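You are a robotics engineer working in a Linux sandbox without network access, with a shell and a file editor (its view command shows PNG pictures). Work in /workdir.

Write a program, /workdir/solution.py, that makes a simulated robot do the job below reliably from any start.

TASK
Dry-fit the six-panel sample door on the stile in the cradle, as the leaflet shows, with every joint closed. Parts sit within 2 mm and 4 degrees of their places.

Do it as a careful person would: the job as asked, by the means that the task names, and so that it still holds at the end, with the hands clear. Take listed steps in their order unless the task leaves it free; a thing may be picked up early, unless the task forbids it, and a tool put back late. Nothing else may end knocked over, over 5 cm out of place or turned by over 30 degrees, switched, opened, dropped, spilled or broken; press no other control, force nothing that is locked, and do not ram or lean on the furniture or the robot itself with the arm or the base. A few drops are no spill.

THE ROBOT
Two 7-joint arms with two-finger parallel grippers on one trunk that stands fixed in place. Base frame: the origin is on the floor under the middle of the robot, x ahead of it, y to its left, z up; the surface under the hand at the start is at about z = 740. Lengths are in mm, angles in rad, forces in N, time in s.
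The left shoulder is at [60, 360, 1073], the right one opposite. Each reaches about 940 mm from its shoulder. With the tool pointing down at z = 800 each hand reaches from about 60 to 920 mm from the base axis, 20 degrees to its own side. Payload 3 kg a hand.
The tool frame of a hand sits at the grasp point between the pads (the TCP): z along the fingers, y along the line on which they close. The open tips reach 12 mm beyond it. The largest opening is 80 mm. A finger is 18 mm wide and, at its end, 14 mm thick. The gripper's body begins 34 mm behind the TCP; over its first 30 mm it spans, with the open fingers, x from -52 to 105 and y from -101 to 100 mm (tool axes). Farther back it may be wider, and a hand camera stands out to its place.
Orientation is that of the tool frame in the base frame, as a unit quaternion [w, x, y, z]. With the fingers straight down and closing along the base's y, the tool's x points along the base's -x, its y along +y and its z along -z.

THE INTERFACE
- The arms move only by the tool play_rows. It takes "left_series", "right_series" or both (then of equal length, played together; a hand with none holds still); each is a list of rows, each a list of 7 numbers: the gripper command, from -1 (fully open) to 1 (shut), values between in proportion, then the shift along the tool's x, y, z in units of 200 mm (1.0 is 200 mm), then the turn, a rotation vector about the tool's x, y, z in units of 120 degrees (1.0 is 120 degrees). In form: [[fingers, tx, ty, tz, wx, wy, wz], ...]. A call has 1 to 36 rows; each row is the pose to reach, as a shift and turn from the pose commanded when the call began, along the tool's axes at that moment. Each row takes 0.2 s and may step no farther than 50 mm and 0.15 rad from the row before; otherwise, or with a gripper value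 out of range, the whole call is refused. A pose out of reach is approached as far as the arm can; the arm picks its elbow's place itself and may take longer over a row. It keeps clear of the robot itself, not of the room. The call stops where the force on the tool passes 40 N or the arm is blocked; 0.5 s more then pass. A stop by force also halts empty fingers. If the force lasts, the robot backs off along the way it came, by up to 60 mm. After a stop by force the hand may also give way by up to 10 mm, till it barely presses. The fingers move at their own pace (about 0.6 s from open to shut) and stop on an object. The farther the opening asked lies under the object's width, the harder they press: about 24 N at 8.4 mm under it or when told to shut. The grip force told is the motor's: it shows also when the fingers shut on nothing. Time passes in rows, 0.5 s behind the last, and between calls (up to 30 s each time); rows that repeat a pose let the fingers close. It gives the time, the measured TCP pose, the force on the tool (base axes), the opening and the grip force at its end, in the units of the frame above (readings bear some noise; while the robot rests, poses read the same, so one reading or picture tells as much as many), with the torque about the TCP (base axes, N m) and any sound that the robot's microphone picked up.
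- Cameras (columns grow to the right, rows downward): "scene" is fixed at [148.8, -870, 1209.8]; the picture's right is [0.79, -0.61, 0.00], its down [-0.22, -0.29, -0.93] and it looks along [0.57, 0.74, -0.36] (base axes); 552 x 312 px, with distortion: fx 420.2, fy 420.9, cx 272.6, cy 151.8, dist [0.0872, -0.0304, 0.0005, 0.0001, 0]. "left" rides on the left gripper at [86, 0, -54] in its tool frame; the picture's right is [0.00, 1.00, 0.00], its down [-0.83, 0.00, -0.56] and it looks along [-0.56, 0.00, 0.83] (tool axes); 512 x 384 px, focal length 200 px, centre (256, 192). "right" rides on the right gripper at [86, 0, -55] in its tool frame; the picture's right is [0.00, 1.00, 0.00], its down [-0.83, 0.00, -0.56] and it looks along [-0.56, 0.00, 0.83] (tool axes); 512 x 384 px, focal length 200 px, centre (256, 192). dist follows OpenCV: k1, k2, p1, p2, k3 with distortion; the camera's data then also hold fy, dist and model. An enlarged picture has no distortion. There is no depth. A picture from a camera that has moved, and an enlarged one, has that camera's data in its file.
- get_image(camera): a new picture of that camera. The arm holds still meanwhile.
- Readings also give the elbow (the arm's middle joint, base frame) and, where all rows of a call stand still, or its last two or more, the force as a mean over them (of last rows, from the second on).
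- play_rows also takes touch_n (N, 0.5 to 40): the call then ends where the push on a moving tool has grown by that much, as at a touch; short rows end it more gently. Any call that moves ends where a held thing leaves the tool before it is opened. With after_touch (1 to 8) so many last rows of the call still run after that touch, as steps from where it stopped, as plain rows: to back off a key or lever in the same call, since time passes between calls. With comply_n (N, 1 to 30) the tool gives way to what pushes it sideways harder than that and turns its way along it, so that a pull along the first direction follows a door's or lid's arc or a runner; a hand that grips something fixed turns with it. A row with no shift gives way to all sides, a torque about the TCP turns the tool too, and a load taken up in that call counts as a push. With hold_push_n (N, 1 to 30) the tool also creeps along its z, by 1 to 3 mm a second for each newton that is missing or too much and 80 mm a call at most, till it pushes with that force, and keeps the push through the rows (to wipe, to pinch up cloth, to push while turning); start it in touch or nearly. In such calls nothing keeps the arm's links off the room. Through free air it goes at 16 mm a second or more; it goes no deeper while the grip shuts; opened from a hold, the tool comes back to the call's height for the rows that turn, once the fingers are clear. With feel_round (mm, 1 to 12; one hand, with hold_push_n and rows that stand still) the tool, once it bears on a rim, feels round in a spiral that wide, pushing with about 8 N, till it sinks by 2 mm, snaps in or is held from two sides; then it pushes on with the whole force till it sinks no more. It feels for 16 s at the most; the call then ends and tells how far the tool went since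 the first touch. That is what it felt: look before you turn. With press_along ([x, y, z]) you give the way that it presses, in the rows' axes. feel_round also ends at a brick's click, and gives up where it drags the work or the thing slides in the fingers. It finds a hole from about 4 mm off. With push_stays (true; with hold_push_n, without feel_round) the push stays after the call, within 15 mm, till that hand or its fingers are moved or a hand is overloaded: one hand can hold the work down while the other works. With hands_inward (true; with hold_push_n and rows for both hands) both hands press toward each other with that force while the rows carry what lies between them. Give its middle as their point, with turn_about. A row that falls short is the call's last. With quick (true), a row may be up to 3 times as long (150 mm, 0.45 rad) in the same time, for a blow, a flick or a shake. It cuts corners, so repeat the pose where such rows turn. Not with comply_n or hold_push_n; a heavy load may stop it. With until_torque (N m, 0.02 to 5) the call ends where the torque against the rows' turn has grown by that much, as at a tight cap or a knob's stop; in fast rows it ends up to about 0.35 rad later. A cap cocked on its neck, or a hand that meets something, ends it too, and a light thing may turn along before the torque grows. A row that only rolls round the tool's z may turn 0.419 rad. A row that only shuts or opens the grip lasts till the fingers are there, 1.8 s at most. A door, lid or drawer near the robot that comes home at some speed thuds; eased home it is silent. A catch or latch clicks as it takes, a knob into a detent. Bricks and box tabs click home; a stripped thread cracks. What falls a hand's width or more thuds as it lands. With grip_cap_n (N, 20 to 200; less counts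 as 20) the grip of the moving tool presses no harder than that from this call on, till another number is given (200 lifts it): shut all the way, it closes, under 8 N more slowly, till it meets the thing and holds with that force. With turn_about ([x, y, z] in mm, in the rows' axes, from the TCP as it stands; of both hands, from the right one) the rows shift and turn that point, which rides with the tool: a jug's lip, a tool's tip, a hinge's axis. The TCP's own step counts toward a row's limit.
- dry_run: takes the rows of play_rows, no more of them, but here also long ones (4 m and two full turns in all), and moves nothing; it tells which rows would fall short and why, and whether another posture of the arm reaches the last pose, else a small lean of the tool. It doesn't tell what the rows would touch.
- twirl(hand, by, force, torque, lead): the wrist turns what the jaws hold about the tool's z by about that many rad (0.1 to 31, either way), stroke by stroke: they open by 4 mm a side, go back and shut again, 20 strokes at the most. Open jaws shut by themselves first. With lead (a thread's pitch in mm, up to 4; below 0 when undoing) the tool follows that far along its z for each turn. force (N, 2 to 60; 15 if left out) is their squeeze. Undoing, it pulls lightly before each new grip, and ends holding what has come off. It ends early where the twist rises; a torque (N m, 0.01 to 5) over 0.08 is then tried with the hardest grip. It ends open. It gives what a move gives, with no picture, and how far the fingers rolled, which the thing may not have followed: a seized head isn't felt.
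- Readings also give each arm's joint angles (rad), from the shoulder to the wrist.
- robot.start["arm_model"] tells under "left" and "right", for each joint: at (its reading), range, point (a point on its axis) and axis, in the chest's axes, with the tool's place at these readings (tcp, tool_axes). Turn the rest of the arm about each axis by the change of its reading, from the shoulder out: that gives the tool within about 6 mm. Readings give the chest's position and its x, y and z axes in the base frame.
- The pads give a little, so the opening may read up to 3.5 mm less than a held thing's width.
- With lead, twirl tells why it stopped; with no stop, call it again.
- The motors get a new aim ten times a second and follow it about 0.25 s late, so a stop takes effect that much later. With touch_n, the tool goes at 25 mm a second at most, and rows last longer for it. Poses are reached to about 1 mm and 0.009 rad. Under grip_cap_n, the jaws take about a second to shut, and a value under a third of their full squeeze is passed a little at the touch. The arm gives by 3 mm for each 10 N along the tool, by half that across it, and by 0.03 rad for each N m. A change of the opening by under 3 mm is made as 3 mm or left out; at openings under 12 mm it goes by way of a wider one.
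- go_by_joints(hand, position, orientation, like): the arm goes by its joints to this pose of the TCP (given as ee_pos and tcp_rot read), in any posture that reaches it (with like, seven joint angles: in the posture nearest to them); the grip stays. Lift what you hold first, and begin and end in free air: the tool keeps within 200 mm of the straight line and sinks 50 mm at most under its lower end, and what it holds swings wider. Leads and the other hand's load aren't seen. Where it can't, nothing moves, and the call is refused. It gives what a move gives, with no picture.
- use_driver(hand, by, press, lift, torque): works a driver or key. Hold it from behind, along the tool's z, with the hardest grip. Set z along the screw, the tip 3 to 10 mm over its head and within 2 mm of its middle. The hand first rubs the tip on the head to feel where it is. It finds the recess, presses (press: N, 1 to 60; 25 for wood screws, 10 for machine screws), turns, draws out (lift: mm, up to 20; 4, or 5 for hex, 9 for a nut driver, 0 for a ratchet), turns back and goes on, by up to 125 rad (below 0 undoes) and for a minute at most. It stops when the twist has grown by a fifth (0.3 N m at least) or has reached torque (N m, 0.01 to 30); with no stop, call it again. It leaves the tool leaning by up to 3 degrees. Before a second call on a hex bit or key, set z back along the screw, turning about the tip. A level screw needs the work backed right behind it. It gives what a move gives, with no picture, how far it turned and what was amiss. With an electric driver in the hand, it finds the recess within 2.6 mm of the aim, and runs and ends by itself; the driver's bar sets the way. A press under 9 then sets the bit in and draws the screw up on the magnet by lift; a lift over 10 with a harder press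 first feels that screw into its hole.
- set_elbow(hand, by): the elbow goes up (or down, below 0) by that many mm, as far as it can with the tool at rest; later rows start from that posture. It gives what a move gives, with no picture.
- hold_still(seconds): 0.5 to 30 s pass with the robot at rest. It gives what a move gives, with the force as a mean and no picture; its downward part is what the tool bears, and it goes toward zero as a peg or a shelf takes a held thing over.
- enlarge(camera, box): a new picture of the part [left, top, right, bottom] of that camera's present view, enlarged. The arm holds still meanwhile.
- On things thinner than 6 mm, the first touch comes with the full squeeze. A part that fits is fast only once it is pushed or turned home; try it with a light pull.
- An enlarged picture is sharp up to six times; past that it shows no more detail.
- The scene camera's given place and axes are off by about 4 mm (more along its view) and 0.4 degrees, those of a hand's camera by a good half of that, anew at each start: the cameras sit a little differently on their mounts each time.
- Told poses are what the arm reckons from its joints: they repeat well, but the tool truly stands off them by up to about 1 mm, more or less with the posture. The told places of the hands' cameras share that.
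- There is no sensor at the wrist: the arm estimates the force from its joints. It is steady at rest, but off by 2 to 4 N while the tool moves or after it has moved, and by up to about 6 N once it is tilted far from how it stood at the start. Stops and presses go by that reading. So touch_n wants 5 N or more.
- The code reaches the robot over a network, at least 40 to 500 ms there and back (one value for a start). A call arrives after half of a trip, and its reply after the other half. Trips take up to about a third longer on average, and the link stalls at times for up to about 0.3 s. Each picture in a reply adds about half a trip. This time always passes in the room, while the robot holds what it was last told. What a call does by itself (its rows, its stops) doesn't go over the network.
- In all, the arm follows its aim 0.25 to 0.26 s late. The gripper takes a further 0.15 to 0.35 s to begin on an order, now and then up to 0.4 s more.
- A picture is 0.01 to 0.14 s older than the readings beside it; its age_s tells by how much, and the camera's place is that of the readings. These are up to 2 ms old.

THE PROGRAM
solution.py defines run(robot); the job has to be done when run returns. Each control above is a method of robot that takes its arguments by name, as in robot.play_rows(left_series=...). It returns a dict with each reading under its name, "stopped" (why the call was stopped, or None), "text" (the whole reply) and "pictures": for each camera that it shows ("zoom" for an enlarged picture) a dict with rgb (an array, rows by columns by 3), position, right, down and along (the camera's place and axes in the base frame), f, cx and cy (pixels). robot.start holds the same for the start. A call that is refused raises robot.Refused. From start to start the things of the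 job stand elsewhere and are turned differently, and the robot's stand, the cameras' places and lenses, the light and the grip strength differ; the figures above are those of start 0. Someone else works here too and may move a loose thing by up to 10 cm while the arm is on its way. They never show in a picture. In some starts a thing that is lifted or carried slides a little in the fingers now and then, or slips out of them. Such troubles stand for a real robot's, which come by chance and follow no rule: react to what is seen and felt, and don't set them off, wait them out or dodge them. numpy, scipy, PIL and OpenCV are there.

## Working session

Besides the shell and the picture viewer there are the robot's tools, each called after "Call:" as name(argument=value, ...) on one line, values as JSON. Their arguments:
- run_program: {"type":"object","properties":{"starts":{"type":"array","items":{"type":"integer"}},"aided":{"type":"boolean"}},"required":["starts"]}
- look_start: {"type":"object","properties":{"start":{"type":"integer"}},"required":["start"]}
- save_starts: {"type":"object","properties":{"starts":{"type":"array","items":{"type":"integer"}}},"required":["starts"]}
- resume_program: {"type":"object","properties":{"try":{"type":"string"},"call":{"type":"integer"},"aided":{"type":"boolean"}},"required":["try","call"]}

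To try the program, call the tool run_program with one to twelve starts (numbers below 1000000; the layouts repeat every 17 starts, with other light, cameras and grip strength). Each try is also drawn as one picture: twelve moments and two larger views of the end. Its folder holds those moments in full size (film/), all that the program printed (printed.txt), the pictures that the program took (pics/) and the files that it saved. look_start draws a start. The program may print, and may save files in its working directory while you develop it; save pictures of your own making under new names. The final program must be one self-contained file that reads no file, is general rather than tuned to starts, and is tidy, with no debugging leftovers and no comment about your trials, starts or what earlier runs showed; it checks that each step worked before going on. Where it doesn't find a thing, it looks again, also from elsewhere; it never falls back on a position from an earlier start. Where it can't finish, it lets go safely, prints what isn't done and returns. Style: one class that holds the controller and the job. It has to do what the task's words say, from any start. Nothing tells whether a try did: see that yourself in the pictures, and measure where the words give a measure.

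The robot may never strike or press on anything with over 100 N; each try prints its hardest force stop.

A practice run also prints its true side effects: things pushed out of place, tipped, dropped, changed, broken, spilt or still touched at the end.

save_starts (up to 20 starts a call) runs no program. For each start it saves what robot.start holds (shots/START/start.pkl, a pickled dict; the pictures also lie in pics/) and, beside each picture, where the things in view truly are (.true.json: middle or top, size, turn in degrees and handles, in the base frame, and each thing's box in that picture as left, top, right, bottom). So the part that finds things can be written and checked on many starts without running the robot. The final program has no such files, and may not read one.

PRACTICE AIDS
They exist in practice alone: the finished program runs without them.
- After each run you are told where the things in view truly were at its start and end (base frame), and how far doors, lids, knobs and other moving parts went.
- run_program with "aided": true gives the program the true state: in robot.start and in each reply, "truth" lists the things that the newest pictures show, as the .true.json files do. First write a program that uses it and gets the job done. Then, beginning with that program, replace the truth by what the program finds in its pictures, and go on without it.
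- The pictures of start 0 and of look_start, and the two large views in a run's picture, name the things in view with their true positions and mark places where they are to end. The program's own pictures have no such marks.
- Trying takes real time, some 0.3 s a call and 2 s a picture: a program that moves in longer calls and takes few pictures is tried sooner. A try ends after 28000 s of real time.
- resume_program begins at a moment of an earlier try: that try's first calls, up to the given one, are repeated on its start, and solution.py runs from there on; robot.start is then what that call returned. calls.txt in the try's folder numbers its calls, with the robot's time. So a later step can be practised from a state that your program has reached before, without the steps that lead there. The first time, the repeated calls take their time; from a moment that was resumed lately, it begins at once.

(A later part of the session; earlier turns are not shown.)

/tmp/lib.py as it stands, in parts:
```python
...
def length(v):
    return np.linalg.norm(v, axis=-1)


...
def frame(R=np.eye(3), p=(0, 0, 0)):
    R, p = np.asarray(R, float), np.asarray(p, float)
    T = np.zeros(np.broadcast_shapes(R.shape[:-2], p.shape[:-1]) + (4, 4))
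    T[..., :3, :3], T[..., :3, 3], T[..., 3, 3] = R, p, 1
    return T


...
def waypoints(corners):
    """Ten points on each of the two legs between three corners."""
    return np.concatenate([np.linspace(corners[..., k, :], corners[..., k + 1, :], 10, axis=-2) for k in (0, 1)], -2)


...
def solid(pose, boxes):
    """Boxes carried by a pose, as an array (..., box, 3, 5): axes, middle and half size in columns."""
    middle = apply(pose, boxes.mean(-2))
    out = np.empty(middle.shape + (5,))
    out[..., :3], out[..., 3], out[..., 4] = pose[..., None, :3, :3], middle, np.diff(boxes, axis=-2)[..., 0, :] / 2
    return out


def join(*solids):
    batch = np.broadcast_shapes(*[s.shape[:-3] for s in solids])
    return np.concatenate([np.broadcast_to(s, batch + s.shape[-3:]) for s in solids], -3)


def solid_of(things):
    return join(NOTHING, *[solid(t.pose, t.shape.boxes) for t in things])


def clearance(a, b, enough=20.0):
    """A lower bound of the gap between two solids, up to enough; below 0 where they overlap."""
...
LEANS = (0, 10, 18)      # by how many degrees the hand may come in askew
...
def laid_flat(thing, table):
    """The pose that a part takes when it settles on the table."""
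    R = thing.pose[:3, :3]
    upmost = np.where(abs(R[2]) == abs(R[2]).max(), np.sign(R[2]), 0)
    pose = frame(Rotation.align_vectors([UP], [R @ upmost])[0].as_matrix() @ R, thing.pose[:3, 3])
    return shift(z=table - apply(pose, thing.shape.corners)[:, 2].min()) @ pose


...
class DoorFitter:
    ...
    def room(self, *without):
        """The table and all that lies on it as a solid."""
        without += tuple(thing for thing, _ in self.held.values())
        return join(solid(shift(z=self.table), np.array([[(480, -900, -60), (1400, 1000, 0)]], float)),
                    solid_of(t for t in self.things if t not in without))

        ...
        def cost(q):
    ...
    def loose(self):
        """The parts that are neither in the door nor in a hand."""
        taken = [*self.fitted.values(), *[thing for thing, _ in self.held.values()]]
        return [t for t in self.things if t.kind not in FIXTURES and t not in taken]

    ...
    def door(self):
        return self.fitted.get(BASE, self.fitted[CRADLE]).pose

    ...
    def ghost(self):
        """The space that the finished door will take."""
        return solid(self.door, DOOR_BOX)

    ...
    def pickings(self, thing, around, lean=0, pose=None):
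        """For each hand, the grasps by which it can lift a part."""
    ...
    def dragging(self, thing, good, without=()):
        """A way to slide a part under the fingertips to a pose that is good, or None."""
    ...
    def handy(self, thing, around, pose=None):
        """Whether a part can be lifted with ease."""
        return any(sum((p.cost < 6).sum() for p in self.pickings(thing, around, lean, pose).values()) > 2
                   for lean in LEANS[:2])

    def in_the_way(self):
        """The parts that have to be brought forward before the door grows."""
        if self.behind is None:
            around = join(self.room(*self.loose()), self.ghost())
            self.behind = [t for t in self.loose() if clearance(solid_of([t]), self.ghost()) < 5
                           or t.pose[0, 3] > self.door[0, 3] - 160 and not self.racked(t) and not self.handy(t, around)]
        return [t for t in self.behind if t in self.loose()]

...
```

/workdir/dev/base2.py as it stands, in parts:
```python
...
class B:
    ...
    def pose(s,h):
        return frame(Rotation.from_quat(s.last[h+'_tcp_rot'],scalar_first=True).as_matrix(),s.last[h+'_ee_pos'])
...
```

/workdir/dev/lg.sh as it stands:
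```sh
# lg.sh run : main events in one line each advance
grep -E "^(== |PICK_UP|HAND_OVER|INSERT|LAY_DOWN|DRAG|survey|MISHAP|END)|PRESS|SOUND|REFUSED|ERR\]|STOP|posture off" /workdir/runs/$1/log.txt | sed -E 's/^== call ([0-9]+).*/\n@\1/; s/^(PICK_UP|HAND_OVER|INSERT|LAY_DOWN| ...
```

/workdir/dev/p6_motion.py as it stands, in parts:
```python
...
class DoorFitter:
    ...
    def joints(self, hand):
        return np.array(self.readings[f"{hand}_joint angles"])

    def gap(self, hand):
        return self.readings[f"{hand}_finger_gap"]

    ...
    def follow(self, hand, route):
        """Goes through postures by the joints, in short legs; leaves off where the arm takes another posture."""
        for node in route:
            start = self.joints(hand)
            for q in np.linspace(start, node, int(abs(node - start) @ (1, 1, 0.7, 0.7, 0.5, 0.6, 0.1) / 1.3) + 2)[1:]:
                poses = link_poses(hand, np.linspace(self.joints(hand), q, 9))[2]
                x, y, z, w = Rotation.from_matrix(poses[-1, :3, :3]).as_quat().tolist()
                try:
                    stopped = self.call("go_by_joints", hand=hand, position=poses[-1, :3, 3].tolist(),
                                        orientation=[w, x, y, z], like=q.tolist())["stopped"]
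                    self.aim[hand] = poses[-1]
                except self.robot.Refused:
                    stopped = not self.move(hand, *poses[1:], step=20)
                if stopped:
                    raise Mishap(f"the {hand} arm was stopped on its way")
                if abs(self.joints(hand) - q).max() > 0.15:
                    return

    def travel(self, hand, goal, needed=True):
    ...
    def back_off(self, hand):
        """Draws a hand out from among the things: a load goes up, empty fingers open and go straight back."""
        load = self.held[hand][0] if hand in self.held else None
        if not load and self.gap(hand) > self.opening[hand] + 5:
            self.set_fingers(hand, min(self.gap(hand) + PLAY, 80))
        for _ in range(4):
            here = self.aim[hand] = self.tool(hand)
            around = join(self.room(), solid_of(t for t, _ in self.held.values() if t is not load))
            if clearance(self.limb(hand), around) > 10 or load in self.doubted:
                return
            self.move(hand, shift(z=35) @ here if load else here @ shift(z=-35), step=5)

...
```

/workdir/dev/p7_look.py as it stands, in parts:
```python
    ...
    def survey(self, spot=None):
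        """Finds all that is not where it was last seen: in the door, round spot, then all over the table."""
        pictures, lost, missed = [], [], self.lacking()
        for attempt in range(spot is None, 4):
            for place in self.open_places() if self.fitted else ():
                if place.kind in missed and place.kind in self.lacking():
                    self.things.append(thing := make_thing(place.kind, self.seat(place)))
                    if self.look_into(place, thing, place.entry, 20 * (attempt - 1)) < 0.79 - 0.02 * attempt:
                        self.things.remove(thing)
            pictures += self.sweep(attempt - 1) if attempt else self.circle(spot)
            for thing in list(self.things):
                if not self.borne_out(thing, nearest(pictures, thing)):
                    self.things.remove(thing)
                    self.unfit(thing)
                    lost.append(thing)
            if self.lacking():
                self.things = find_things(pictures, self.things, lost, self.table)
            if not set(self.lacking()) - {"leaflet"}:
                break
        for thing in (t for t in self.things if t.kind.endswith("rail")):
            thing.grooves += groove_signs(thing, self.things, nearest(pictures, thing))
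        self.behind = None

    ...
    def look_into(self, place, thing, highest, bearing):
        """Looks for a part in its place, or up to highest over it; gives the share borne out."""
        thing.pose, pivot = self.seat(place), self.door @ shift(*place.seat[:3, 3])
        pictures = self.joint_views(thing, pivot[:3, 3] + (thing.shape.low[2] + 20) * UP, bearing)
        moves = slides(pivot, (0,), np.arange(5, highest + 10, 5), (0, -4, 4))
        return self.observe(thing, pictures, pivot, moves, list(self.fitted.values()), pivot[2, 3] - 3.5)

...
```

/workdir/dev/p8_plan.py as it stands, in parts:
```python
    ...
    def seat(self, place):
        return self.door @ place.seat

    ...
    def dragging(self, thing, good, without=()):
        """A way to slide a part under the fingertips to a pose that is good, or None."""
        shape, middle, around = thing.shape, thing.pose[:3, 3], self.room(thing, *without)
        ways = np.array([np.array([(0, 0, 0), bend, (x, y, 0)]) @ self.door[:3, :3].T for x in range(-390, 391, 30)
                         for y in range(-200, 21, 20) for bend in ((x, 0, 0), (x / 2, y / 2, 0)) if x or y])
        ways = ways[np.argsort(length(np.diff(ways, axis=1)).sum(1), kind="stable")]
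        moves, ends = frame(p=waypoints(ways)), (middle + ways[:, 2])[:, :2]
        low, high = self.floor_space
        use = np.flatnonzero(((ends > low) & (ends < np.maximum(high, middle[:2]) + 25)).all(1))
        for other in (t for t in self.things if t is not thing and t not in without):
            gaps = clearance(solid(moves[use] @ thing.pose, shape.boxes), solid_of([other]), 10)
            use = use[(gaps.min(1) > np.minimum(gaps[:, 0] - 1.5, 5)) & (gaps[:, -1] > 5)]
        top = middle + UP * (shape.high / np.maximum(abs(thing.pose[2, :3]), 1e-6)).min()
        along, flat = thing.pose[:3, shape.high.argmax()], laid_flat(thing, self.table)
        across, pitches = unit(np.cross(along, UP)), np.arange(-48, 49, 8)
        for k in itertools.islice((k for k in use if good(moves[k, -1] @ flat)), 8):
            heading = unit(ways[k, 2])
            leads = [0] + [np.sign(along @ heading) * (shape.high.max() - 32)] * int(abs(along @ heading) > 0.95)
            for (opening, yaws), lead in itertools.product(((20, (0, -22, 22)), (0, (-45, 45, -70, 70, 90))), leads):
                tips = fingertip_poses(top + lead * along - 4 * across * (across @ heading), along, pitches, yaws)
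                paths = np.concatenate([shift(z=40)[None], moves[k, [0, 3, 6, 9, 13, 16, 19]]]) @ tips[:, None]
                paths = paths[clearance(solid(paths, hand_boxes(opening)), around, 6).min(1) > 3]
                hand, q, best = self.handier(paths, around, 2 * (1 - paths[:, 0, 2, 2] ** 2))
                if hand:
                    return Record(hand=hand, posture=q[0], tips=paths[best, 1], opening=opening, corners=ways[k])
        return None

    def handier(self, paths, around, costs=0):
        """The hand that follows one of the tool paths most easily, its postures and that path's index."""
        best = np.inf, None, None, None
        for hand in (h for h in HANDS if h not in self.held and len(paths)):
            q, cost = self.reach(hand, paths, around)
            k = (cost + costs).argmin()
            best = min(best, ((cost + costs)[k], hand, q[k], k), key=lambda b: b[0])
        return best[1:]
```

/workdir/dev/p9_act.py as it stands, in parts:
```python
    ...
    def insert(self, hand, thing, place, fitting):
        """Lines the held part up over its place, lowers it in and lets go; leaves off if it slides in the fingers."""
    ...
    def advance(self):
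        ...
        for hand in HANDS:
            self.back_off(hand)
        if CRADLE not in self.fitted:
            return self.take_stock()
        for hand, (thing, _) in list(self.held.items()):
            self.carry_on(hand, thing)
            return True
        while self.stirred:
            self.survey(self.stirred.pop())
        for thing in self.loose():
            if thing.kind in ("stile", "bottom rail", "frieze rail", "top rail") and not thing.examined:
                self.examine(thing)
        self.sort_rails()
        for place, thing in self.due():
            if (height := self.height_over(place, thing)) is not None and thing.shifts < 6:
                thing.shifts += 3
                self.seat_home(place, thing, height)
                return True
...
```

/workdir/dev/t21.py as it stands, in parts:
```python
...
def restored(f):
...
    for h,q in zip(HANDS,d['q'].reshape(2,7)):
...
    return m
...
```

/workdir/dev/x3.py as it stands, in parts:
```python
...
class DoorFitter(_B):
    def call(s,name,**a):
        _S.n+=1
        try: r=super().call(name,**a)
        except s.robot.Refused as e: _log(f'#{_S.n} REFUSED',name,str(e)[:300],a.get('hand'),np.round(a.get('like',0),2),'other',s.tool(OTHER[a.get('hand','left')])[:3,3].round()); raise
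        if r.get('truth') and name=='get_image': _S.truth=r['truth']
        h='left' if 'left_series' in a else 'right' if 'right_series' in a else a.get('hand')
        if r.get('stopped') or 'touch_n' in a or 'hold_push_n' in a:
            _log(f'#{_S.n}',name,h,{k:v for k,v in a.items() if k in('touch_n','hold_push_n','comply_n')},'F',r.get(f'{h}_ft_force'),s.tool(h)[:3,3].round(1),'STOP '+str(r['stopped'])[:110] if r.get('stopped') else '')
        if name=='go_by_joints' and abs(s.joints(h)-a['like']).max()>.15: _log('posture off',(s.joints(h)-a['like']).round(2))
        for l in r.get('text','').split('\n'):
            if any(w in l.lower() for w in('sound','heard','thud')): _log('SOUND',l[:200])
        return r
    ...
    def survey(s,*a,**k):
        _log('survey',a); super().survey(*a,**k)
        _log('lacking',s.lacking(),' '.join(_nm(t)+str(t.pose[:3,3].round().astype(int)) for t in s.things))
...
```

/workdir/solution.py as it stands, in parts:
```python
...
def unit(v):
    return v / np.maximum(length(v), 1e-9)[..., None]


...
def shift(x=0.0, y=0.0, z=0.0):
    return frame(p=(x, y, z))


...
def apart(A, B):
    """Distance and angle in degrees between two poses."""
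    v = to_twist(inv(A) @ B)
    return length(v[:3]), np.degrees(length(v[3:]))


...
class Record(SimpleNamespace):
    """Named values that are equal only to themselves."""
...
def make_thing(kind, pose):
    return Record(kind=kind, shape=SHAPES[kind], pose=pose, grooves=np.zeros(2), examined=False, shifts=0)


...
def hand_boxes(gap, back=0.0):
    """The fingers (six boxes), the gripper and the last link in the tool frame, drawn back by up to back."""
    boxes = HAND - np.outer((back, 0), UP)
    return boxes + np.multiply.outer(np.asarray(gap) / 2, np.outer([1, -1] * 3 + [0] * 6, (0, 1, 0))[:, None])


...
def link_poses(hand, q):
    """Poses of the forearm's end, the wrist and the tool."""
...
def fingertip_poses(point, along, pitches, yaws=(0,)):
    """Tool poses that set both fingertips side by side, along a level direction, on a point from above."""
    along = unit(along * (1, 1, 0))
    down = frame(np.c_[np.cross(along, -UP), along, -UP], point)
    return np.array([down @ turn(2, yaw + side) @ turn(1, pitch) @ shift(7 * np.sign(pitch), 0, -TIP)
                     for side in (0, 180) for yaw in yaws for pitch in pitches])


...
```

Call:
run_program(starts=[68,74,76,75,80], aided=true)

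```text
start 68: the program ran to its end; ended at 2580 s after 2473 calls; force stops 0; side effects: none; picture: runs/025_start68/film.png
truly, at the start (base frame, mm): door stile middle [712.0, 0.0, 756.0], turned -89.0 degrees; bottom door rail middle [887.0, 172.0, 757.0], turned -177.0 degrees; lock door rail middle [770.0, 90.0, 764.0], turned -171.0 degrees; frieze door rail middle [635.0, 213.0, 751.0], turned -63.0 degrees; top door rail middle [743.0, 44.0, 755.0], turned 116.0 degrees; medium raised panel middle [767.0, -366.0, 779.0], turned -115.0 degrees; medium raised panel middle [716.0, -475.0, 779.0], turned -115.0 degrees; medium muntin middle [602.0, -130.0, 753.0], turned -141.0 degrees; long raised panel middle [693.0, -348.0, 779.0], turned -115.0 degrees; long raised panel middle [791.0, -493.0, 779.0], turned -115.0 degrees; long muntin middle [574.0, 104.0, 753.0], turned -141.0 degrees; short raised panel middle [642.0, -456.0, 779.0], turned -115.0 degrees; short raised panel middle [842.0, -384.0, 779.0], turned -115.0 degrees; short muntin middle [620.0, -26.0, 753.0], turned 136.0 degrees; door stile middle [820.0, 0.0, 768.0], turned -90.0 degrees; rail holder middle [680.0, 345.0, 754.0], turned -90.0 degrees
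truly, at the end (base frame, mm): door stile middle [820.0, 0.0, 926.0], turned -90.0 degrees; bottom door rail middle [820.0, 171.0, 847.0], turned -90.0 degrees; lock door rail middle [820.0, 41.0, 847.0], turned 90.0 degrees; frieze door rail middle [820.0, -108.0, 847.0], turned 90.0 degrees; top door rail middle [820.0, -184.0, 847.0], turned -90.0 degrees; medium raised panel middle [819.0, 104.0, 884.0], turned -90.0 degrees; medium raised panel middle [820.0, 104.0, 809.0], turned -90.0 degrees; medium muntin middle [820.0, 103.0, 846.0], turned 90.0 degrees; long raised panel middle [820.0, -37.0, 809.0], turned -90.0 degrees; long raised panel middle [819.0, -38.0, 884.0], turned -90.0 degrees; long muntin middle [820.0, -38.0, 846.0], turned -90.0 degrees; short raised panel middle [820.0, -146.0, 809.0], turned -90.0 degrees; short raised panel middle [820.0, -147.0, 884.0], turned -90.0 degrees; short muntin middle [820.0, -147.0, 846.0], turned -90.0 degrees; door stile middle [820.0, 0.0, 768.0], turned -90.0 degrees
Trouble: the medium panel slipped out of the right hand.
Trouble: the right arm was stopped on its way.
Trouble: the medium panel is not in its place.
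Trouble: the medium panel is not where it should be.
The door is fitted.

start 74: the program ran to its end; ended at 1632 s after 1599 calls; force stops 0; side effects: none; picture: runs/025_start74/film.png
truly, at the start (base frame, mm): door stile middle [765.0, 0.0, 756.0], turned -90.0 degrees; bottom door rail middle [672.0, 555.0, 751.0], turned 177.0 degrees; lock door rail middle [918.0, 352.0, 751.0], turned -67.0 degrees; frieze door rail middle [591.0, 401.0, 751.0], turned 125.0 degrees; top door rail middle [651.0, 50.0, 751.0], turned -96.0 degrees; medium raised panel middle [715.0, -295.0, 779.0], turned -90.0 degrees; medium raised panel middle [715.0, -415.0, 779.0], turned -90.0 degrees; medium muntin middle [713.0, 108.0, 753.0], turned 100.0 degrees; long raised panel middle [640.0, -310.0, 779.0], turned -90.0 degrees; long raised panel middle [790.0, -400.0, 779.0], turned -90.0 degrees; long muntin middle [671.0, -169.0, 753.0], turned -163.0 degrees; short raised panel middle [640.0, -430.0, 779.0], turned -90.0 degrees; short raised panel middle [790.0, -280.0, 779.0], turned -90.0 degrees; short muntin middle [883.0, 241.0, 753.0], turned -178.0 degrees; door stile middle [870.0, 0.0, 768.0], turned -90.0 degrees; panel holder middle [715.0, -355.0, 754.0], turned -90.0 degrees
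truly, at the end (base frame, mm): door stile middle [619.0, 94.0, 756.0], turned -88.0 degrees; bottom door rail middle [870.0, 171.0, 847.0], turned -90.0 degrees; lock door rail middle [870.0, 41.0, 847.0], turned -90.0 degrees; frieze door rail middle [870.0, -108.0, 847.0], turned 90.0 degrees; top door rail middle [870.0, -184.0, 847.0], turned -90.0 degrees; medium raised panel middle [715.0, -295.0, 779.0], turned -90.0 degrees; medium raised panel middle [870.0, 103.0, 809.0], turned 90.0 degrees; medium muntin middle [870.0, 103.0, 846.0], turned -90.0 degrees; long raised panel middle [640.0, -310.0, 779.0], turned -90.0 degrees; long raised panel middle [870.0, -36.0, 809.0], turned -90.0 degrees; long muntin middle [870.0, -37.0, 846.0], turned 90.0 degrees; short raised panel middle [640.0, -430.0, 779.0], turned -90.0 degrees; short raised panel middle [870.0, -147.0, 809.0], turned 90.0 degrees; short muntin middle [883.0, 241.0, 753.0], turned -178.0 degrees; door stile middle [870.0, 0.0, 768.0], turned -90.0 degrees
Not fitted: short muntin, medium panel, long panel, short panel, stile.

start 76: the program ran to its end; ended at 1865 s after 1767 calls; force stops 0; side effects: none; picture: runs/025_start76/film.png
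truly, at the start (base frame, mm): door stile middle [715.0, 150.0, 756.0], turned -90.0 degrees; bottom door rail middle [808.0, 463.0, 751.0], turned 21.0 degrees; lock door rail middle [545.0, 379.0, 751.0], turned -134.0 degrees; frieze door rail middle [548.0, 294.0, 751.0], turned 39.0 degrees; top door rail middle [587.0, 602.0, 751.0], turned -32.0 degrees; medium raised panel middle [665.0, -145.0, 779.0], turned -90.0 degrees; medium raised panel middle [665.0, -265.0, 779.0], turned -90.0 degrees; medium muntin middle [612.0, 91.0, 753.0], turned 50.0 degrees; long raised panel middle [590.0, -160.0, 779.0], turned -90.0 degrees; long raised panel middle [740.0, -250.0, 779.0], turned -90.0 degrees; long muntin middle [637.0, 239.0, 753.0], turned 125.0 degrees; short raised panel middle [590.0, -280.0, 779.0], turned -90.0 degrees; short raised panel middle [740.0, -130.0, 779.0], turned -90.0 degrees; short muntin middle [552.0, -16.0, 753.0], turned -151.0 degrees; door stile middle [820.0, 150.0, 768.0], turned -90.0 degrees; panel holder middle [665.0, -205.0, 754.0], turned -90.0 degrees
truly, at the end (base frame, mm): door stile middle [820.0, 149.0, 926.0], turned -90.0 degrees; bottom door rail middle [820.0, 321.0, 847.0], turned -90.0 degrees; lock door rail middle [820.0, 190.0, 847.0], turned 90.0 degrees; frieze door rail middle [820.0, 41.0, 847.0], turned -90.0 degrees; top door rail middle [820.0, -35.0, 847.0], turned -90.0 degrees; medium raised panel middle [820.0, 253.0, 809.0], turned -90.0 degrees; medium raised panel middle [820.0, 252.0, 884.0], turned 90.0 degrees; medium muntin middle [820.0, 253.0, 846.0], turned 90.0 degrees; long raised panel middle [820.0, 112.0, 809.0], turned 90.0 degrees; long raised panel middle [820.0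, 111.0, 884.0], turned 90.0 degrees; long muntin middle [820.0, 112.0, 846.0], turned -90.0 degrees; short raised panel middle [820.0, 2.0, 809.0], turned 90.0 degrees; short raised panel middle [820.0, 2.0, 884.0], turned -90.0 degrees; short muntin middle [820.0, 3.0, 846.0], turned -90.0 degrees; door stile middle [820.0, 150.0, 768.0], turned -90.0 degrees; rail holder middle [680.0, 495.0, 754.0], turned -90.0 degrees
Trouble: the short muntin is not where it should be.
The door is fitted.

start 75: the program ran to its end; ended at 1860 s after 1936 calls; force stops 0; side effects: none; picture: runs/025_start75/film.png
truly, at the start (base frame, mm): door stile middle [715.0, 100.0, 756.0], turned -90.0 degrees; bottom door rail middle [552.0, 209.0, 751.0], turned 58.0 degrees; lock door rail middle [666.0, 237.0, 751.0], turned -8.0 degrees; frieze door rail middle [570.0, 521.0, 751.0], turned 132.0 degrees; top door rail middle [697.0, 580.0, 751.0], turned -116.0 degrees; medium raised panel middle [665.0, -195.0, 779.0], turned -90.0 degrees; medium raised panel middle [665.0, -315.0, 779.0], turned -90.0 degrees; medium muntin middle [593.0, 87.0, 753.0], turned -133.0 degrees; long raised panel middle [590.0, -210.0, 779.0], turned -90.0 degrees; long raised panel middle [740.0, -300.0, 779.0], turned -90.0 degrees; long muntin middle [878.0, 72.0, 753.0], turned -84.0 degrees; short raised panel middle [590.0, -330.0, 779.0], turned -90.0 degrees; short raised panel middle [740.0, -180.0, 779.0], turned -90.0 degrees; short muntin middle [664.0, 67.0, 753.0], turned -92.0 degrees; door stile middle [820.0, 100.0, 768.0], turned -90.0 degrees; panel holder middle [665.0, -255.0, 754.0], turned -90.0 degrees
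truly, at the end (base frame, mm): door stile middle [820.0, 100.0, 926.0], turned -90.0 degrees; bottom door rail middle [820.0, 271.0, 847.0], turned -90.0 degrees; lock door rail middle [820.0, 141.0, 847.0], turned -90.0 degrees; frieze door rail middle [820.0, -9.0, 847.0], turned -90.0 degrees; top door rail middle [820.0, -85.0, 847.0], turned -90.0 degrees; medium raised panel middle [820.0, 203.0, 809.0], turned -90.0 degrees; medium raised panel middle [820.0, 203.0, 884.0], turned 90.0 degrees; medium muntin middle [820.0, 203.0, 846.0], turned -90.0 degrees; long raised panel middle [820.0, 62.0, 884.0], turned -90.0 degrees; long raised panel middle [820.0, 63.0, 809.0], turned 90.0 degrees; long muntin middle [820.0, 62.0, 846.0], turned -90.0 degrees; short raised panel middle [820.0, -47.0, 809.0], turned 90.0 degrees; short raised panel middle [819.0, -46.0, 884.0], turned -90.0 degrees; short muntin middle [820.0, -47.0, 846.0], turned -90.0 degrees; door stile middle [820.0, 100.0, 768.0], turned -90.0 degrees; rail holder middle [680.0, 445.0, 754.0], turned -90.0 degrees
Trouble: the right hand has lost its proper hold of the long panel.
The door is fitted.

start 80: the program ran to its end; ended at 2047 s after 2116 calls; force stops 0; side effects: none; picture: runs/025_start80/film.png
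truly, at the start (base frame, mm): door stile middle [715.0, 150.0, 756.0], turned -90.0 degrees; bottom door rail middle [559.0, 218.0, 751.0], turned 78.0 degrees; lock door rail middle [807.0, 479.0, 751.0], turned -12.0 degrees; frieze door rail middle [605.0, 327.0, 751.0], turned 168.0 degrees; top door rail middle [877.0, 355.0, 756.0], turned 8.0 degrees; medium raised panel middle [665.0, -145.0, 779.0], turned -90.0 degrees; medium raised panel middle [665.0, -265.0, 779.0], turned -90.0 degrees; medium muntin middle [599.0, -11.0, 753.0], turned 14.0 degrees; long raised panel middle [590.0, -160.0, 779.0], turned -90.0 degrees; long raised panel middle [740.0, -250.0, 779.0], turned -90.0 degrees; long muntin middle [876.0, 63.0, 753.0], turned 90.0 degrees; short raised panel middle [590.0, -280.0, 779.0], turned -90.0 degrees; short raised panel middle [740.0, -130.0, 779.0], turned -90.0 degrees; short muntin middle [914.0, 171.0, 753.0], turned 102.0 degrees; door stile middle [820.0, 150.0, 768.0], turned -90.0 degrees; panel holder middle [665.0, -205.0, 754.0], turned -90.0 degrees
truly, at the end (base frame, mm): door stile middle [820.0, 149.0, 926.0], turned -90.0 degrees; bottom door rail middle [820.0, 320.0, 847.0], turned -90.0 degrees; lock door rail middle [820.0, 190.0, 847.0], turned 90.0 degrees; frieze door rail middle [820.0, 42.0, 847.0], turned 90.0 degrees; top door rail middle [820.0, -35.0, 847.0], turned -90.0 degrees; medium raised panel middle [820.0, 253.0, 809.0], turned -90.0 degrees; medium raised panel middle [820.0, 253.0, 884.0], turned -90.0 degrees; medium muntin middle [820.0, 253.0, 846.0], turned 89.0 degrees; long raised panel middle [820.0, 112.0, 809.0], turned 90.0 degrees; long raised panel middle [820.0, 112.0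, 884.0], turned 90.0 degrees; long muntin middle [820.0, 113.0, 846.0], turned 90.0 degrees; short raised panel middle [820.0, 3.0, 809.0], turned 90.0 degrees; short raised panel middle [820.0, 3.0, 884.0], turned -90.0 degrees; short muntin middle [820.0, 4.0, 846.0], turned 90.0 degrees; door stile middle [820.0, 150.0, 768.0], turned -90.0 degrees; rail holder middle [680.0, 495.0, 754.0], turned -90.0 degrees
The door is fitted.
```

```bash
cd /workdir; for r in 025_start74 025_start68; do bash dev/lg.sh $r | cut -c1-3500; done; grep lacking runs/025_start74/log.txt | cut -c1-520
```

```text
 @0 survey posture off [-0.16  0.    0.16 -0.    0.    0.   -0.01] posture off [-0.14  0.    0.15  0.    0.04 -0.   -0.03] | @147 pk l lockR lay l lockR stop8 | @261 pk l lockR | @282 in l lockR ERR lockR ov18 | @347 pk l bottomR | @371 in l bottomR ERR bottomR ov20 ERR bottomR ov21 ERR bottomR ov22 | @421 pk r topR | @448 in r topR ERR topR ov25 | @487 pk r stile ERR stile ov27 lay r stile stop8 | @552 pk l friezeR | @578 ho l friezeR | @615 in r friezeR | @650 pk r medP | @676 ho r medP | @709 in l medP ERR medP ov42 posture off [ 0.19  0.   -0.19 -0.   -0.    0.    0.  ] | @769 pk r longP | @794 ho r longP | @831 in l longP | @921 pk r shortP | @949 ho r shortP | @986 ho l shortP | @1022 in r shortP ERR shortP ov62 | @1073 pk r medM | @1097 ho r medM | @1133 in l medM posture off [-0.19  0.    0.2  -0.   -0.02  0.01  0.01] | @1197 pk r longM | @1220 ho r longM | @1255 in l longM ERR longM ov76 | @1339 survey posture off [ 0.17 -0.   -0.17  0.01  0.   -0.01 -0.  ] posture off [-0.18  0.    0.18  0.   -0.02  0.    0.01] | @1469 survey posture off [-0.2   0.    0.2  -0.   -0.01  0.01  0.02] | @1597 END real 1404 cpu 202 MB 432 
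 @0 survey posture off [-0.16  0.    0.16 -0.   -0.    0.01 -0.01] posture off [-0.15  0.    0.15  0.01  0.03 -0.01 -0.02] | @148 posture off [ 0.01 -0.01  0.01  0.02  0.15 -0.01 -0.14] pk r stile lay r stile | @259 survey DRAG l bottomR stop5 | @327 survey DRAG l topR stop5 | @408 survey pk l topR posture off [ 0.18  0.   -0.18 -0.    0.    0.   -0.  ] lay l topR stop8 | @499 DRAG l lockR stop5 | @512 survey posture off [-0.21  0.01  0.21 -0.01 -0.01  0.01  0.01] DRAG l lockR stop5 | @588 survey posture off [-0.21  0.    0.22  0.   -0.01  0.    0.01] pk l lockR | @668 in l lockR | @716 pk l friezeR | @739 in l friezeR stop9 | @786 pk l bottomR | @814 in l bottomR stop9 | @858 pk l topR | @886 ho l topR | @922 in r topR | @988 pk r shortP | @1011 in r shortP | @1078 pk r medP | @1104 ho r medP MISHAP the medium panel slipped out of the right hand | @1105 survey #1106 go_by_joints right {} F [-0.5, 0.1, -1.8] [ 688.  -536.5  931.6] STOP stopped (right hand): th posture off [-0.05  0.37  0.09 -0.19  0.28 -0.1  -0.79] MISHAP the right arm was stopped on its way | @1106 posture off [-0.23  0.    0.23 -0.   -0.01  0.    0.01] ERR medP ov48 ERR medP ov49 ERR medP ov50 ERR medP ov51 ERR medP ov52 posture off [-0.19  0.    0.19 -0.    0.    0.    0.  ] ERR medP ov53 MISHAP the medium panel is not in its place | @1174 survey posture off [-0.18  0.    0.18 -0.   -0.01 -0.    0.  ] pk r medP ERR medP ov54 MISHAP the medium panel is not where it should be | @1366 survey pk r medP | @1433 in r medP | @1501 pk r longP | @1525 ho r longP | @1543 ho r longP | @1582 in l longP posture off [ 0.16  0.   -0.16 -0.   -0.    0.    0.01] | @1669 pk r shortM | @1692 in r shortM | @1781 pk l medM | @1808 in l medM posture off [-0.19  0.    0.19 -0.01  0.    0.01 -0.01] | @1879 pk r longM posture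 off [ 0.24 -0.   -0.23  0.   -0.01 -0.    0.01] posture off [-0.16  0.    0.16 -0.   -0.01  0.01  0.01] | @1909 in r longM | @1981 pk r shortP | @2005 in r shortP posture off [-0.22  0.    0.22  0.   -0.01 -0.    0.  ] | @2090 pk r longP | @2115 in r longP | @2186 pk r medP | @2211 ho r medP | @2249 in l medP | @2324 pk l stile | @2348 in l stile posture off [ 0.19 -0.   -0.19  0.   -0.   -0.    0.01] END real 2143 cpu 184 MB 482 
lacking [] panel holder[ 715 -355  753] rail holder[730 344 752] cradle[869  -1 767] stile[870   0 767] leaflet[1059 -421  877] longP[ 640 -310  779] longM[ 671 -169  753] longP[ 790 -400  778] topR[651  49 750] medP[ 715 -415  778] medM[713 107 751] shortP[ 640 -430  778] shortM[883 240 751] medP[ 715 -295  778] stile[765  -2 755] bottomR[671 554 749] lockR[917 351 749] shortP[ 790 -280  778] friezeR[591 400 749]
lacking [] panel holder[ 715 -354  753] rail holder[729 343 752] cradle[870   0 767] stile[870   0 766] leaflet[1059 -421  877] longP[ 640 -309  778] longM[870 -37 844] longP[870 -37 806] topR[ 870 -184  845] medP[870 103 806] medM[870 103 844] shortP[ 640 -429  778] shortM[882 239 752] medP[ 715 -294  778] stile[617  93 755] bottomR[870 171 845] lockR[870  41 845] shortP[ 870 -146  806] friezeR[ 870 -108  845]
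lacking [] panel holder[ 715 -354  753] rail holder[729 343 752] cradle[870   0 767] stile[870   0 766] leaflet[1059 -421  877] longP[ 641 -309  779] longM[870 -37 844] longP[870 -37 806] topR[ 870 -184  845] medP[870 103 806] medM[870 103 844] shortP[ 641 -429  778] shortM[882 239 751] medP[ 715 -294  779] stile[618  94 755] bottomR[870 171 845] lockR[870  41 845] shortP[ 870 -146  806] friezeR[ 870 -108  845]
```

```bash
cd /workdir; grep -n "== call 1104" -A42 runs/025_start68/log.txt | cut -c1-260; cat dev/t21.py | cut -c1-200; ls runs/025_start74/st | grep at_ | sort -t_ -k2 -n | tr '\n' ' '
```

```text
156:== call 1104 t=1196 real=965 fitted=6
157-HAND_OVER right medP ax2 at[10.  0.  0.] z[-0.3  1.   0. ] c2.5
158-MISHAP the medium panel slipped out of the right hand
159-== call 1105 t=1199 real=966 fitted=6
160-survey (array([ 699.76, -511.64,  917.64]),)
161-#1106 go_by_joints right {} F [-0.5, 0.1, -1.8] [ 688.  -536.5  931.6] STOP stopped (right hand): the held thing left the tool; the commanded pose is now the measured one
162-posture off [-0.05  0.37  0.09 -0.19  0.28 -0.1  -0.79]
163-MISHAP the right arm was stopped on its way
164-== call 1106 t=1200 real=966 fitted=6
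165-SEAT_HOME medP from 0.0
166- posture off [-0.23  0.    0.23 -0.   -0.01  0.    0.01]
167- see medP (820.1 103.2 806.9|-90.0 0.0 0.0) [true [820.0, -146.0, 809.0] y-90.0 t0 ERR] d 0.0/0.0 cam 1.6 sh0.37 ov48 0s
168- see medP (820.1 103.2 806.9|-90.0 0.0 0.0) [true [820.0, -146.0, 809.0] y-90.0 t0 ERR] d 0.0/0.0 cam 1.5 sh0.38 ov49 0s
169- see medP (820.1 103.2 806.9|-90.0 0.0 0.0) [true [820.0, -146.0, 809.0] y-90.0 t0 ERR] d 0.0/0.0 cam 1.6 sh0.55 ov50 0s
170- see medP (820.1 103.2 806.9|-90.0 0.0 0.0) [true [820.0, -146.0, 809.0] y-90.0 t0 ERR] d 0.0/0.0 cam 0.9 sh0.45 ov51 0s
171- see medP (820.1 103.2 806.9|-90.0 0.0 0.0) [true [820.0, -146.0, 809.0] y-90.0 t0 ERR] d 0.0/0.0 cam 1.6 sh0.39 ov52 0s
172- posture off [-0.19  0.    0.19 -0.    0.    0.    0.  ]
173- see medP (820.1 103.2 806.9|-90.0 0.0 0.0) [true [820.0, -146.0, 809.0] y-90.0 t0 ERR] d 0.0/0.0 cam 0.9 sh0.46 ov53 0s
174-MISHAP the medium panel is not in its place
175-== call 1174 t=1265 real=1007 fitted=6
176-survey (array([820.14, 103.18, 806.94]),)
177-posture off [-0.18  0.    0.18 -0.   -0.01 -0.    0.  ]
178-lacking [] panel holder[ 742 -420  752] rail holder[680 346 753] stile[820   0 766] stile[683 -60 755] cradle[820   0 767] leaflet[1065 -333  877] friezeR[ 820 -108  845] longM[574 104 751] longP[ 693 -348  778] medM[ 602 -130  752] longP[ 791 -493  778] m
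179-PICK_UP right medP ax2 at[10. -4.  0.] z[-0. -0. -1.] c2.7 lean0
180- see medP (616.7 -558.4 746.0|131.8 0.2 -89.7) [true [673.0, -606.0, 747.0] y132.0 t90 ERR] d 0.0/0.0 cam 0.9 sh0.20 ov54 1s
181-MISHAP the medium panel is not where it should be
182-== call 1366 t=1453 real=1156 fitted=6
183-survey (array([ 616.71, -558.42,  746.  ]),)
184-lacking [] panel holder[ 742 -420  754] rail holder[680 346 753] stile[820   0 766] stile[683 -60 755] cradle[820   0 767] leaflet[1065 -333  877] friezeR[ 820 -108  845] longM[574 104 751] longP[ 693 -348  779] medM[ 602 -130  752] longP[ 790 -493  779] m
185-PICK_UP right medP ax2 at[21. -4.  0.] z[ 0.  0. -1.] c2.6 lean0
186- see medP (672.8 -605.5 747.3|131.9 -0.5 -90.0) [true [673.0, -606.0, 747.0] y132.0 t90] d 0.5/0.7 cam 0.9 sh0.88 ov55 0s
187- CLOSE_ON right medP
188-  #1424 play_rows right {'touch_n': 10} F [-0.8, -0.3, 0.4] [ 659.  -590.2  755.1] 
189-== call 1433 t=1517 real=1206 fitted=6
190-INSERT right medP ax2 at[21. -4. -0.] z[1. 0. 0.] c2.4 rel72
191- #1446 play_rows right {'touch_n': 9} F [-0.1, -2.0, -0.1] [812.   82.9 963.8] 
192- see medP (820.2 103.5 963.0|-90.1 -0.3 0.8) [true [820.0, 103.0, 964.0] y-90.0 t179] d 1.0/0.4 cam 0.8 1.3 sh0.90 ov56,57 0s
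193- #1467 play_rows right {'touch_n': 9} F [-0.2, -2.6, 0.9] [812.4  82.5 943.4] 
194- see medP (820.2 103.5 943.5|-90.1 0.2 0.0) [true [820.0, 103.0, 945.0] y-90.0 t180] d 1.0/0.2 cam 0.5 1.2 sh0.94 ov58,59 0s
195- #1487 play_rows right {'touch_n': 9} F [0.2, -2.8, 1.2] [812.2  82.5 879.3] 
196- LET_GO right gap60.3 grip28 F[0.2, -2.8, 1.2]
197- SEAT_HOME medP from 72.2
198-  see medP (819.6 103.5 807.4|-90.6 -0.1 -0.2) [true [820.0, 103.0, 809.0] y-90.0 t180] d 0.6/0.6 cam 1.1 sh0.97 ov60 0s
from mock import *
src=open('/workdir/dev/x3.py').read()
exec(src[src.index('def _restore'):src.index('class DoorFitter')])
def restored(f):
    d=pickle.load(open(f,'rb')); m=Mock(0); m.width={h:22. for h in HANDS}; _restore(m,d)
    for h,q in zip(HANDS,d['q'].reshape(2,7)):
        m.put(h,q); m.readings[f'{h}_finger_gap']=m.width[h] if h in m.held else m.opening[h]
    return m
if __name__=='__main__':
    m=restored(sys.argv[1]); c=m.call
    def call(name,**a):
        if name=='go_by_joints':
            h=a['hand']; q0=m.joints(h); q=np.linspace(q0,a['like'],8); T=link_poses(h,q)[2]
            print(h,(np.array(a['like'])-q0).round(2))
            if h in m.held:
                t,g=m.held[h]
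                for x in T: print('   ',(x@g)[:3,3].round(),(x@g)[:3,2].round(2),clearance(solid(x@g,t.shape.boxes),m.room(),100).round(),clearance(solid(x,hand_boxes(30)),m.room(),100).round())
        return c(name,**a)
    m.call=call; m.advance(); print(m.log)
at_0_0.0.pkl at_147_134.6.pkl at_261_244.1.pkl at_282_275.8.pkl at_347_331.6.pkl at_371_369.3.pkl at_421_416.5.pkl at_448_459.4.pkl at_487_499.4.pkl at_552_565.3.pkl at_578_597.2.pkl at_615_636.5.pkl at_650_668.6.pkl at_676_702.7.pkl at_709_736.9.pkl at_769_800.9.pkl at_794_834.5.pkl at_831_872.8.pkl at_921_956.1.pkl at_949_995.7.pkl at_986_1033.7.pkl at_1022_1071.3.pkl at_1073_1124.0.pkl at_1097_1155.4.pkl at_1133_1191.2.pkl at_1197_1254.3.pkl at_1220_1282.6.pkl at_1255_1316.3.pkl at_1339_1390.3.pkl at_1469_1492.2.pkl at_1597_1602.9.pkl 
```

```bash
cd /workdir/dev; export OMP_NUM_THREADS=1; cat > t28.py <<'EOF'
from t21 import *
for n in ('147_134.6','261_244.1','347_331.6','650_668.6','1339_1390.3'):
    m=restored(f'/workdir/runs/025_start74/st/at_{n}.pkl'); t=next(t for t in m.things if t.kind=='short muntin')
    old=m.behind; m.behind=None; m.tolerance=np.inf
    print(n,t.pose[:3,3].round(1),Rotation.from_matrix(t.pose[:3,:3]).as_euler('ZYX',degrees=True).round(1),t.shifts,old and [x.kind for x in old],[x.kind for x in m.in_the_way()], 'ghost',clearance(solid_of([t]),m.ghost()))
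    for name,around in (('ghost',join(m.room(*m.loose()),m.ghost())),('now',m.room(t))):
        print('  ',name,[(lean,h[0],len(p.cost),(p.cost<6).sum(),p.cost.min().round(1) if len(p.cost) else None) for lean in LEANS for h,p in m.pickings(t,around,lean).items() if len(p.cost)])
    for m.tolerance in (6,np.inf):
        around=m.room(t); w=m.dragging(t,functools.partial(m.handy,t,around)); print('   drag',w and (w.hand,w.opening,w.corners[1:,:2].round().tolist()), 'handy',m.handy(t,around))
EOF
python3 t28.py 2>&1 | sed 's/np\.[a-z]*64//g' | cut -c1-260
```

```text
147_134.6 [882.9 240.  751.4] [-178.     0.7 -179.2] 0 None ['short muntin', 'stile', 'lock rail'] ghost 14.569497674993759
   ghost []
   now []
   drag None handy False
   drag None handy False
261_244.1 [882.9 240.  751.4] [-178.     0.7 -179.2] 0 None ['short muntin', 'stile'] ghost 14.514586498130855
   ghost []
   now []
   drag None handy False
   drag None handy False
347_331.6 [882.9 240.  751.4] [-178.     0.7 -179.2] 0 ['short muntin', 'stile'] ['short muntin', 'stile'] ghost 14.575252325614429
   ghost []
   now []
   drag None handy False
   drag None handy False
650_668.6 [882.9 240.  751.4] [-178.     0.7 -179.2] 0 ['short muntin'] ['short muntin'] ghost 14.672197548390866
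   ghost []
   now []
   drag None handy False
   drag None handy False
1339_1390.3 [882.9 240.  751.4] [-178.     0.7 -179.2] 0 ['short muntin'] ['short muntin'] ghost 14.580368845416784
   ghost []
   now []
   drag None handy False
   drag None handy False
```

```bash
cd /workdir/dev; export OMP_NUM_THREADS=1; cat > t29.py <<'EOF'
from t21 import *
m=restored('/workdir/runs/025_start74/st/at_261_244.1.pkl'); t=thing=next(t for t in m.things if t.kind=='short muntin'); self=m; m.tolerance=np.inf; without=()
print(m.floor_space,m.table,[(x.kind,x.pose[:3,3].round(1).tolist(),float(clearance(solid_of([t]),solid_of([x]),100).round(1))) for x in m.things if clearance(solid_of([t]),solid_of([x]),100)<80])
shape, middle, around = thing.shape, thing.pose[:3, 3], self.room(thing, *without)
ways = np.array([np.array([(0, 0, 0), bend, (x, y, 0)]) @ self.door[:3, :3].T for x in range(-390, 391, 30) for y in range(-200, 21, 20) for bend in ((x, 0, 0), (x / 2, y / 2, 0)) if x or y])
ways = ways[np.argsort(length(np.diff(ways, axis=1)).sum(1), kind="stable")]
moves, ends = frame(p=waypoints(ways)), (middle + ways[:, 2])[:, :2]
low, high = self.floor_space
use = np.flatnonzero(((ends > low) & (ends < np.maximum(high, middle[:2]) + 25)).all(1)); print(len(use))
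for other in (t for t in self.things if t is not thing and t not in without):
    gaps = clearance(solid(moves[use] @ thing.pose, shape.boxes), solid_of([other]), 10)
    n=len(use); use = use[(gaps.min(1) > np.minimum(gaps[:, 0] - 1.5, 5)) & (gaps[:, -1] > 5)]
    if n!=len(use): print(other.kind,len(use))
flat=laid_flat(thing,m.table)
for k in use[:20]: print(ways[k,1:,:2].round().tolist(), m.handy(t,around,moves[k,-1]@flat))
EOF
python3 t29.py 2>&1 | cut -c1-600
```

```text
[[ 590.84 -591.  ]
 [ 869.46  589.95]] 738.0354699082247 [('rail holder', [729.7, 344.2, 752.0], 55.6), ('cradle', [869.7, -0.3, 766.3], 3.6), ('stile', [870.5, -0.3, 765.5], 17.5), ('short muntin', [882.9, 240.0, 751.4], -22.0)]
622
rail holder 487
cradle 167
bottom rail 152
frieze rail 151
[[-0.0, 30.0], [-0.0, 30.0]] True
[[-0.0, 15.0], [-0.0, 30.0]] True
[[-10.0, 15.0], [-20.0, 30.0]] True
[[10.0, 15.0], [20.0, 30.0]] True
[[-20.0, 15.0], [-40.0, 30.0]] True
[[-0.0, 30.0], [-20.0, 30.0]] True
[[-0.0, 30.0], [20.0, 30.0]] True
[[-0.0, 60.0], [-0.0, 60.0]] True
[[-0.0, 30.0], [-0.0, 60.0]] True
[[-10.0, 30.0], [-20.0, 60.0]] True
[[10.0, 30.0], [20.0, 60.0]] True
[[-0.0, 30.0], [-40.0, 30.0]] True
[[-20.0, 30.0], [-40.0, 60.0]] True
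[[-0.0, 60.0], [-20.0, 60.0]] True
[[-0.0, 60.0], [20.0, 60.0]] True
[[0.0, 0.0], [-80.0, -0.0]] True
[[-40.0, -0.0], [-80.0, -0.0]] True
[[-0.0, 90.0], [-0.0, 90.0]] True
[[-0.0, 45.0], [-0.0, 90.0]] True
[[10.0, 45.0], [20.0, 90.0]] True
```

```bash
cd /workdir/dev; cat > /tmp/e3.py <<'EOF'
import sys; sys.path.insert(0,'/workdir/dev'); from ed import *
f='p8_plan.py'
cut(f,"        for k in itertools.islice(","    def handier",'''        holds = (20, (0, -22, 22)), (0, (-45, 45, -70, 70, 90))   # openings of the fingers, and their yaws
        for k in itertools.islice((k for k in use if good(moves[k, -1] @ flat)), 40):
            heading = unit(ways[k, 2])
            leads = [0] + [np.sign(along @ heading) * (shape.high.max() - 32)] * int(abs(along @ heading) > 0.95)
            for trail, (opening, yaws), lead in itertools.product((4, 0), holds, leads):
                tips = fingertip_poses(top + lead * along - trail * across * (across @ heading), along, pitches, yaws)
                paths = np.concatenate([shift(z=40)[None], moves[k, [0, 3, 6, 9, 13, 16, 19]]]) @ tips[:, None]
                paths = paths[clearance(solid(paths, hand_boxes(opening)), around, 6).min(1) > 3]
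                hand, q, best = self.handier(paths, around, 2 * (1 - paths[:, 0, 2, 2] ** 2))
                if hand:
                    return Record(hand=hand, posture=q[0], tips=paths[best, 1], opening=opening, corners=ways[k])
        return None

''')
f='p7_look.py'
sub(f,"""                    self.things.append(thing := make_thing(place.kind, self.seat(place)))
                    if self.look_into(place, thing, place.entry, 20 * (attempt - 1)) < 0.79 - 0.02 * attempt:
                        self.things.remove(thing)
""","""                    thing = make_thing(place.kind, self.seat(place))
                    if self.look_into(place, thing, place.entry, 20 * (attempt - 1)) > 0.79 - 0.02 * attempt:
                        self.things.append(thing)
""")
f='p9_act.py'
sub(f,"""            self.survey(self.stirred.pop())
""","""            self.survey(self.stirred[-1])
            self.stirred.pop()
""")
f='p6_motion.py'
sub(f,"if not load and self.gap(hand) > self.opening[hand] + 5:","if not load and self.opening[hand] == 0:")
sub(f,"""                if abs(self.joints(hand) - q).max() > 0.15:
                    return
""","""                if np.greater(apart(*link_poses(hand, np.array([self.joints(hand), q]))[0]), (15, 8)).any():
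                    return
""")
sub('x3.py',"abs(s.joints(h)-a['like']).max()>.15","apart(*link_poses(h,np.array([s.joints(h),a['like']]))[0])[1]>8")
EOF
python3 /tmp/e3.py; python3 build.py; awk 'length>120' ../solution.py; sed -n 70,100p mock.py | cut -c1-250; cat t23.py | cut -c1-220
```

```text
    def insert(s,h,t,p,f): s.log.append(f'in{abs(f.tool[:3,1]).argmax()}'); super().insert(h,t,p,f)
    def note(s,m): s.log.append('!'+str(m)); s.stirred+=[m.spot] if m.spot is not None else []
    def finish(s): pass
STOPAT=int(os.environ.get('STOPAT',99))
PRESS=False
if __name__=='__main__':
    PRESS=len(sys.argv)>2
    for L in map(int,sys.argv[1].split(',')):
        t=time.time(); m=Mock(L)
        try: m.run()
        except Exception as e: import traceback; traceback.print_exc(limit=-2)
        print(f'L{L} {time.time()-t:.0f}s legs{m.legs} left={[p.kind for p in m.open_places()]}',' '.join(m.log)[:900],flush=True)
from t21 import *
# drop a part at random places round the door at a stage; see whether the mock finishes the step
f=sys.argv[1]; rng=np.random.default_rng(int(sys.argv[2]))
import mock
for rep in range(int(sys.argv[3])):
    m=restored(f); m.stirred=[]; t0=time.time(); m.log=[]
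    due=[t for _,t in m.due()]; t=due[rng.integers(len(due))]
    for k in range(500):
        t.pose=shift(m.door[0,3]+rng.uniform(-130,110),m.door[1,3]+rng.uniform(-230,230),760)@turn(2,rng.uniform(0,360))@turn(0,rng.choice([90,-90]))
        t.pose=laid_flat(t,m.table+.2)
        if clearance(solid_of([t]),solid_of(x for x in m.things if x is not t))>0: break
    at=(t.pose[:2,3]-m.door[:2,3]).round(); nm=m.nm(t); m.behind=None
    mock.STOPAT=len(m.fitted)+len(m.open_places())-1
    m.run(); print(nm,at,f'{time.time()-t0:.0f}s','OK' if t in m.fitted.values() else 'FAIL',' '.join(m.log).replace(' h-2','')[:330],flush=True)
```

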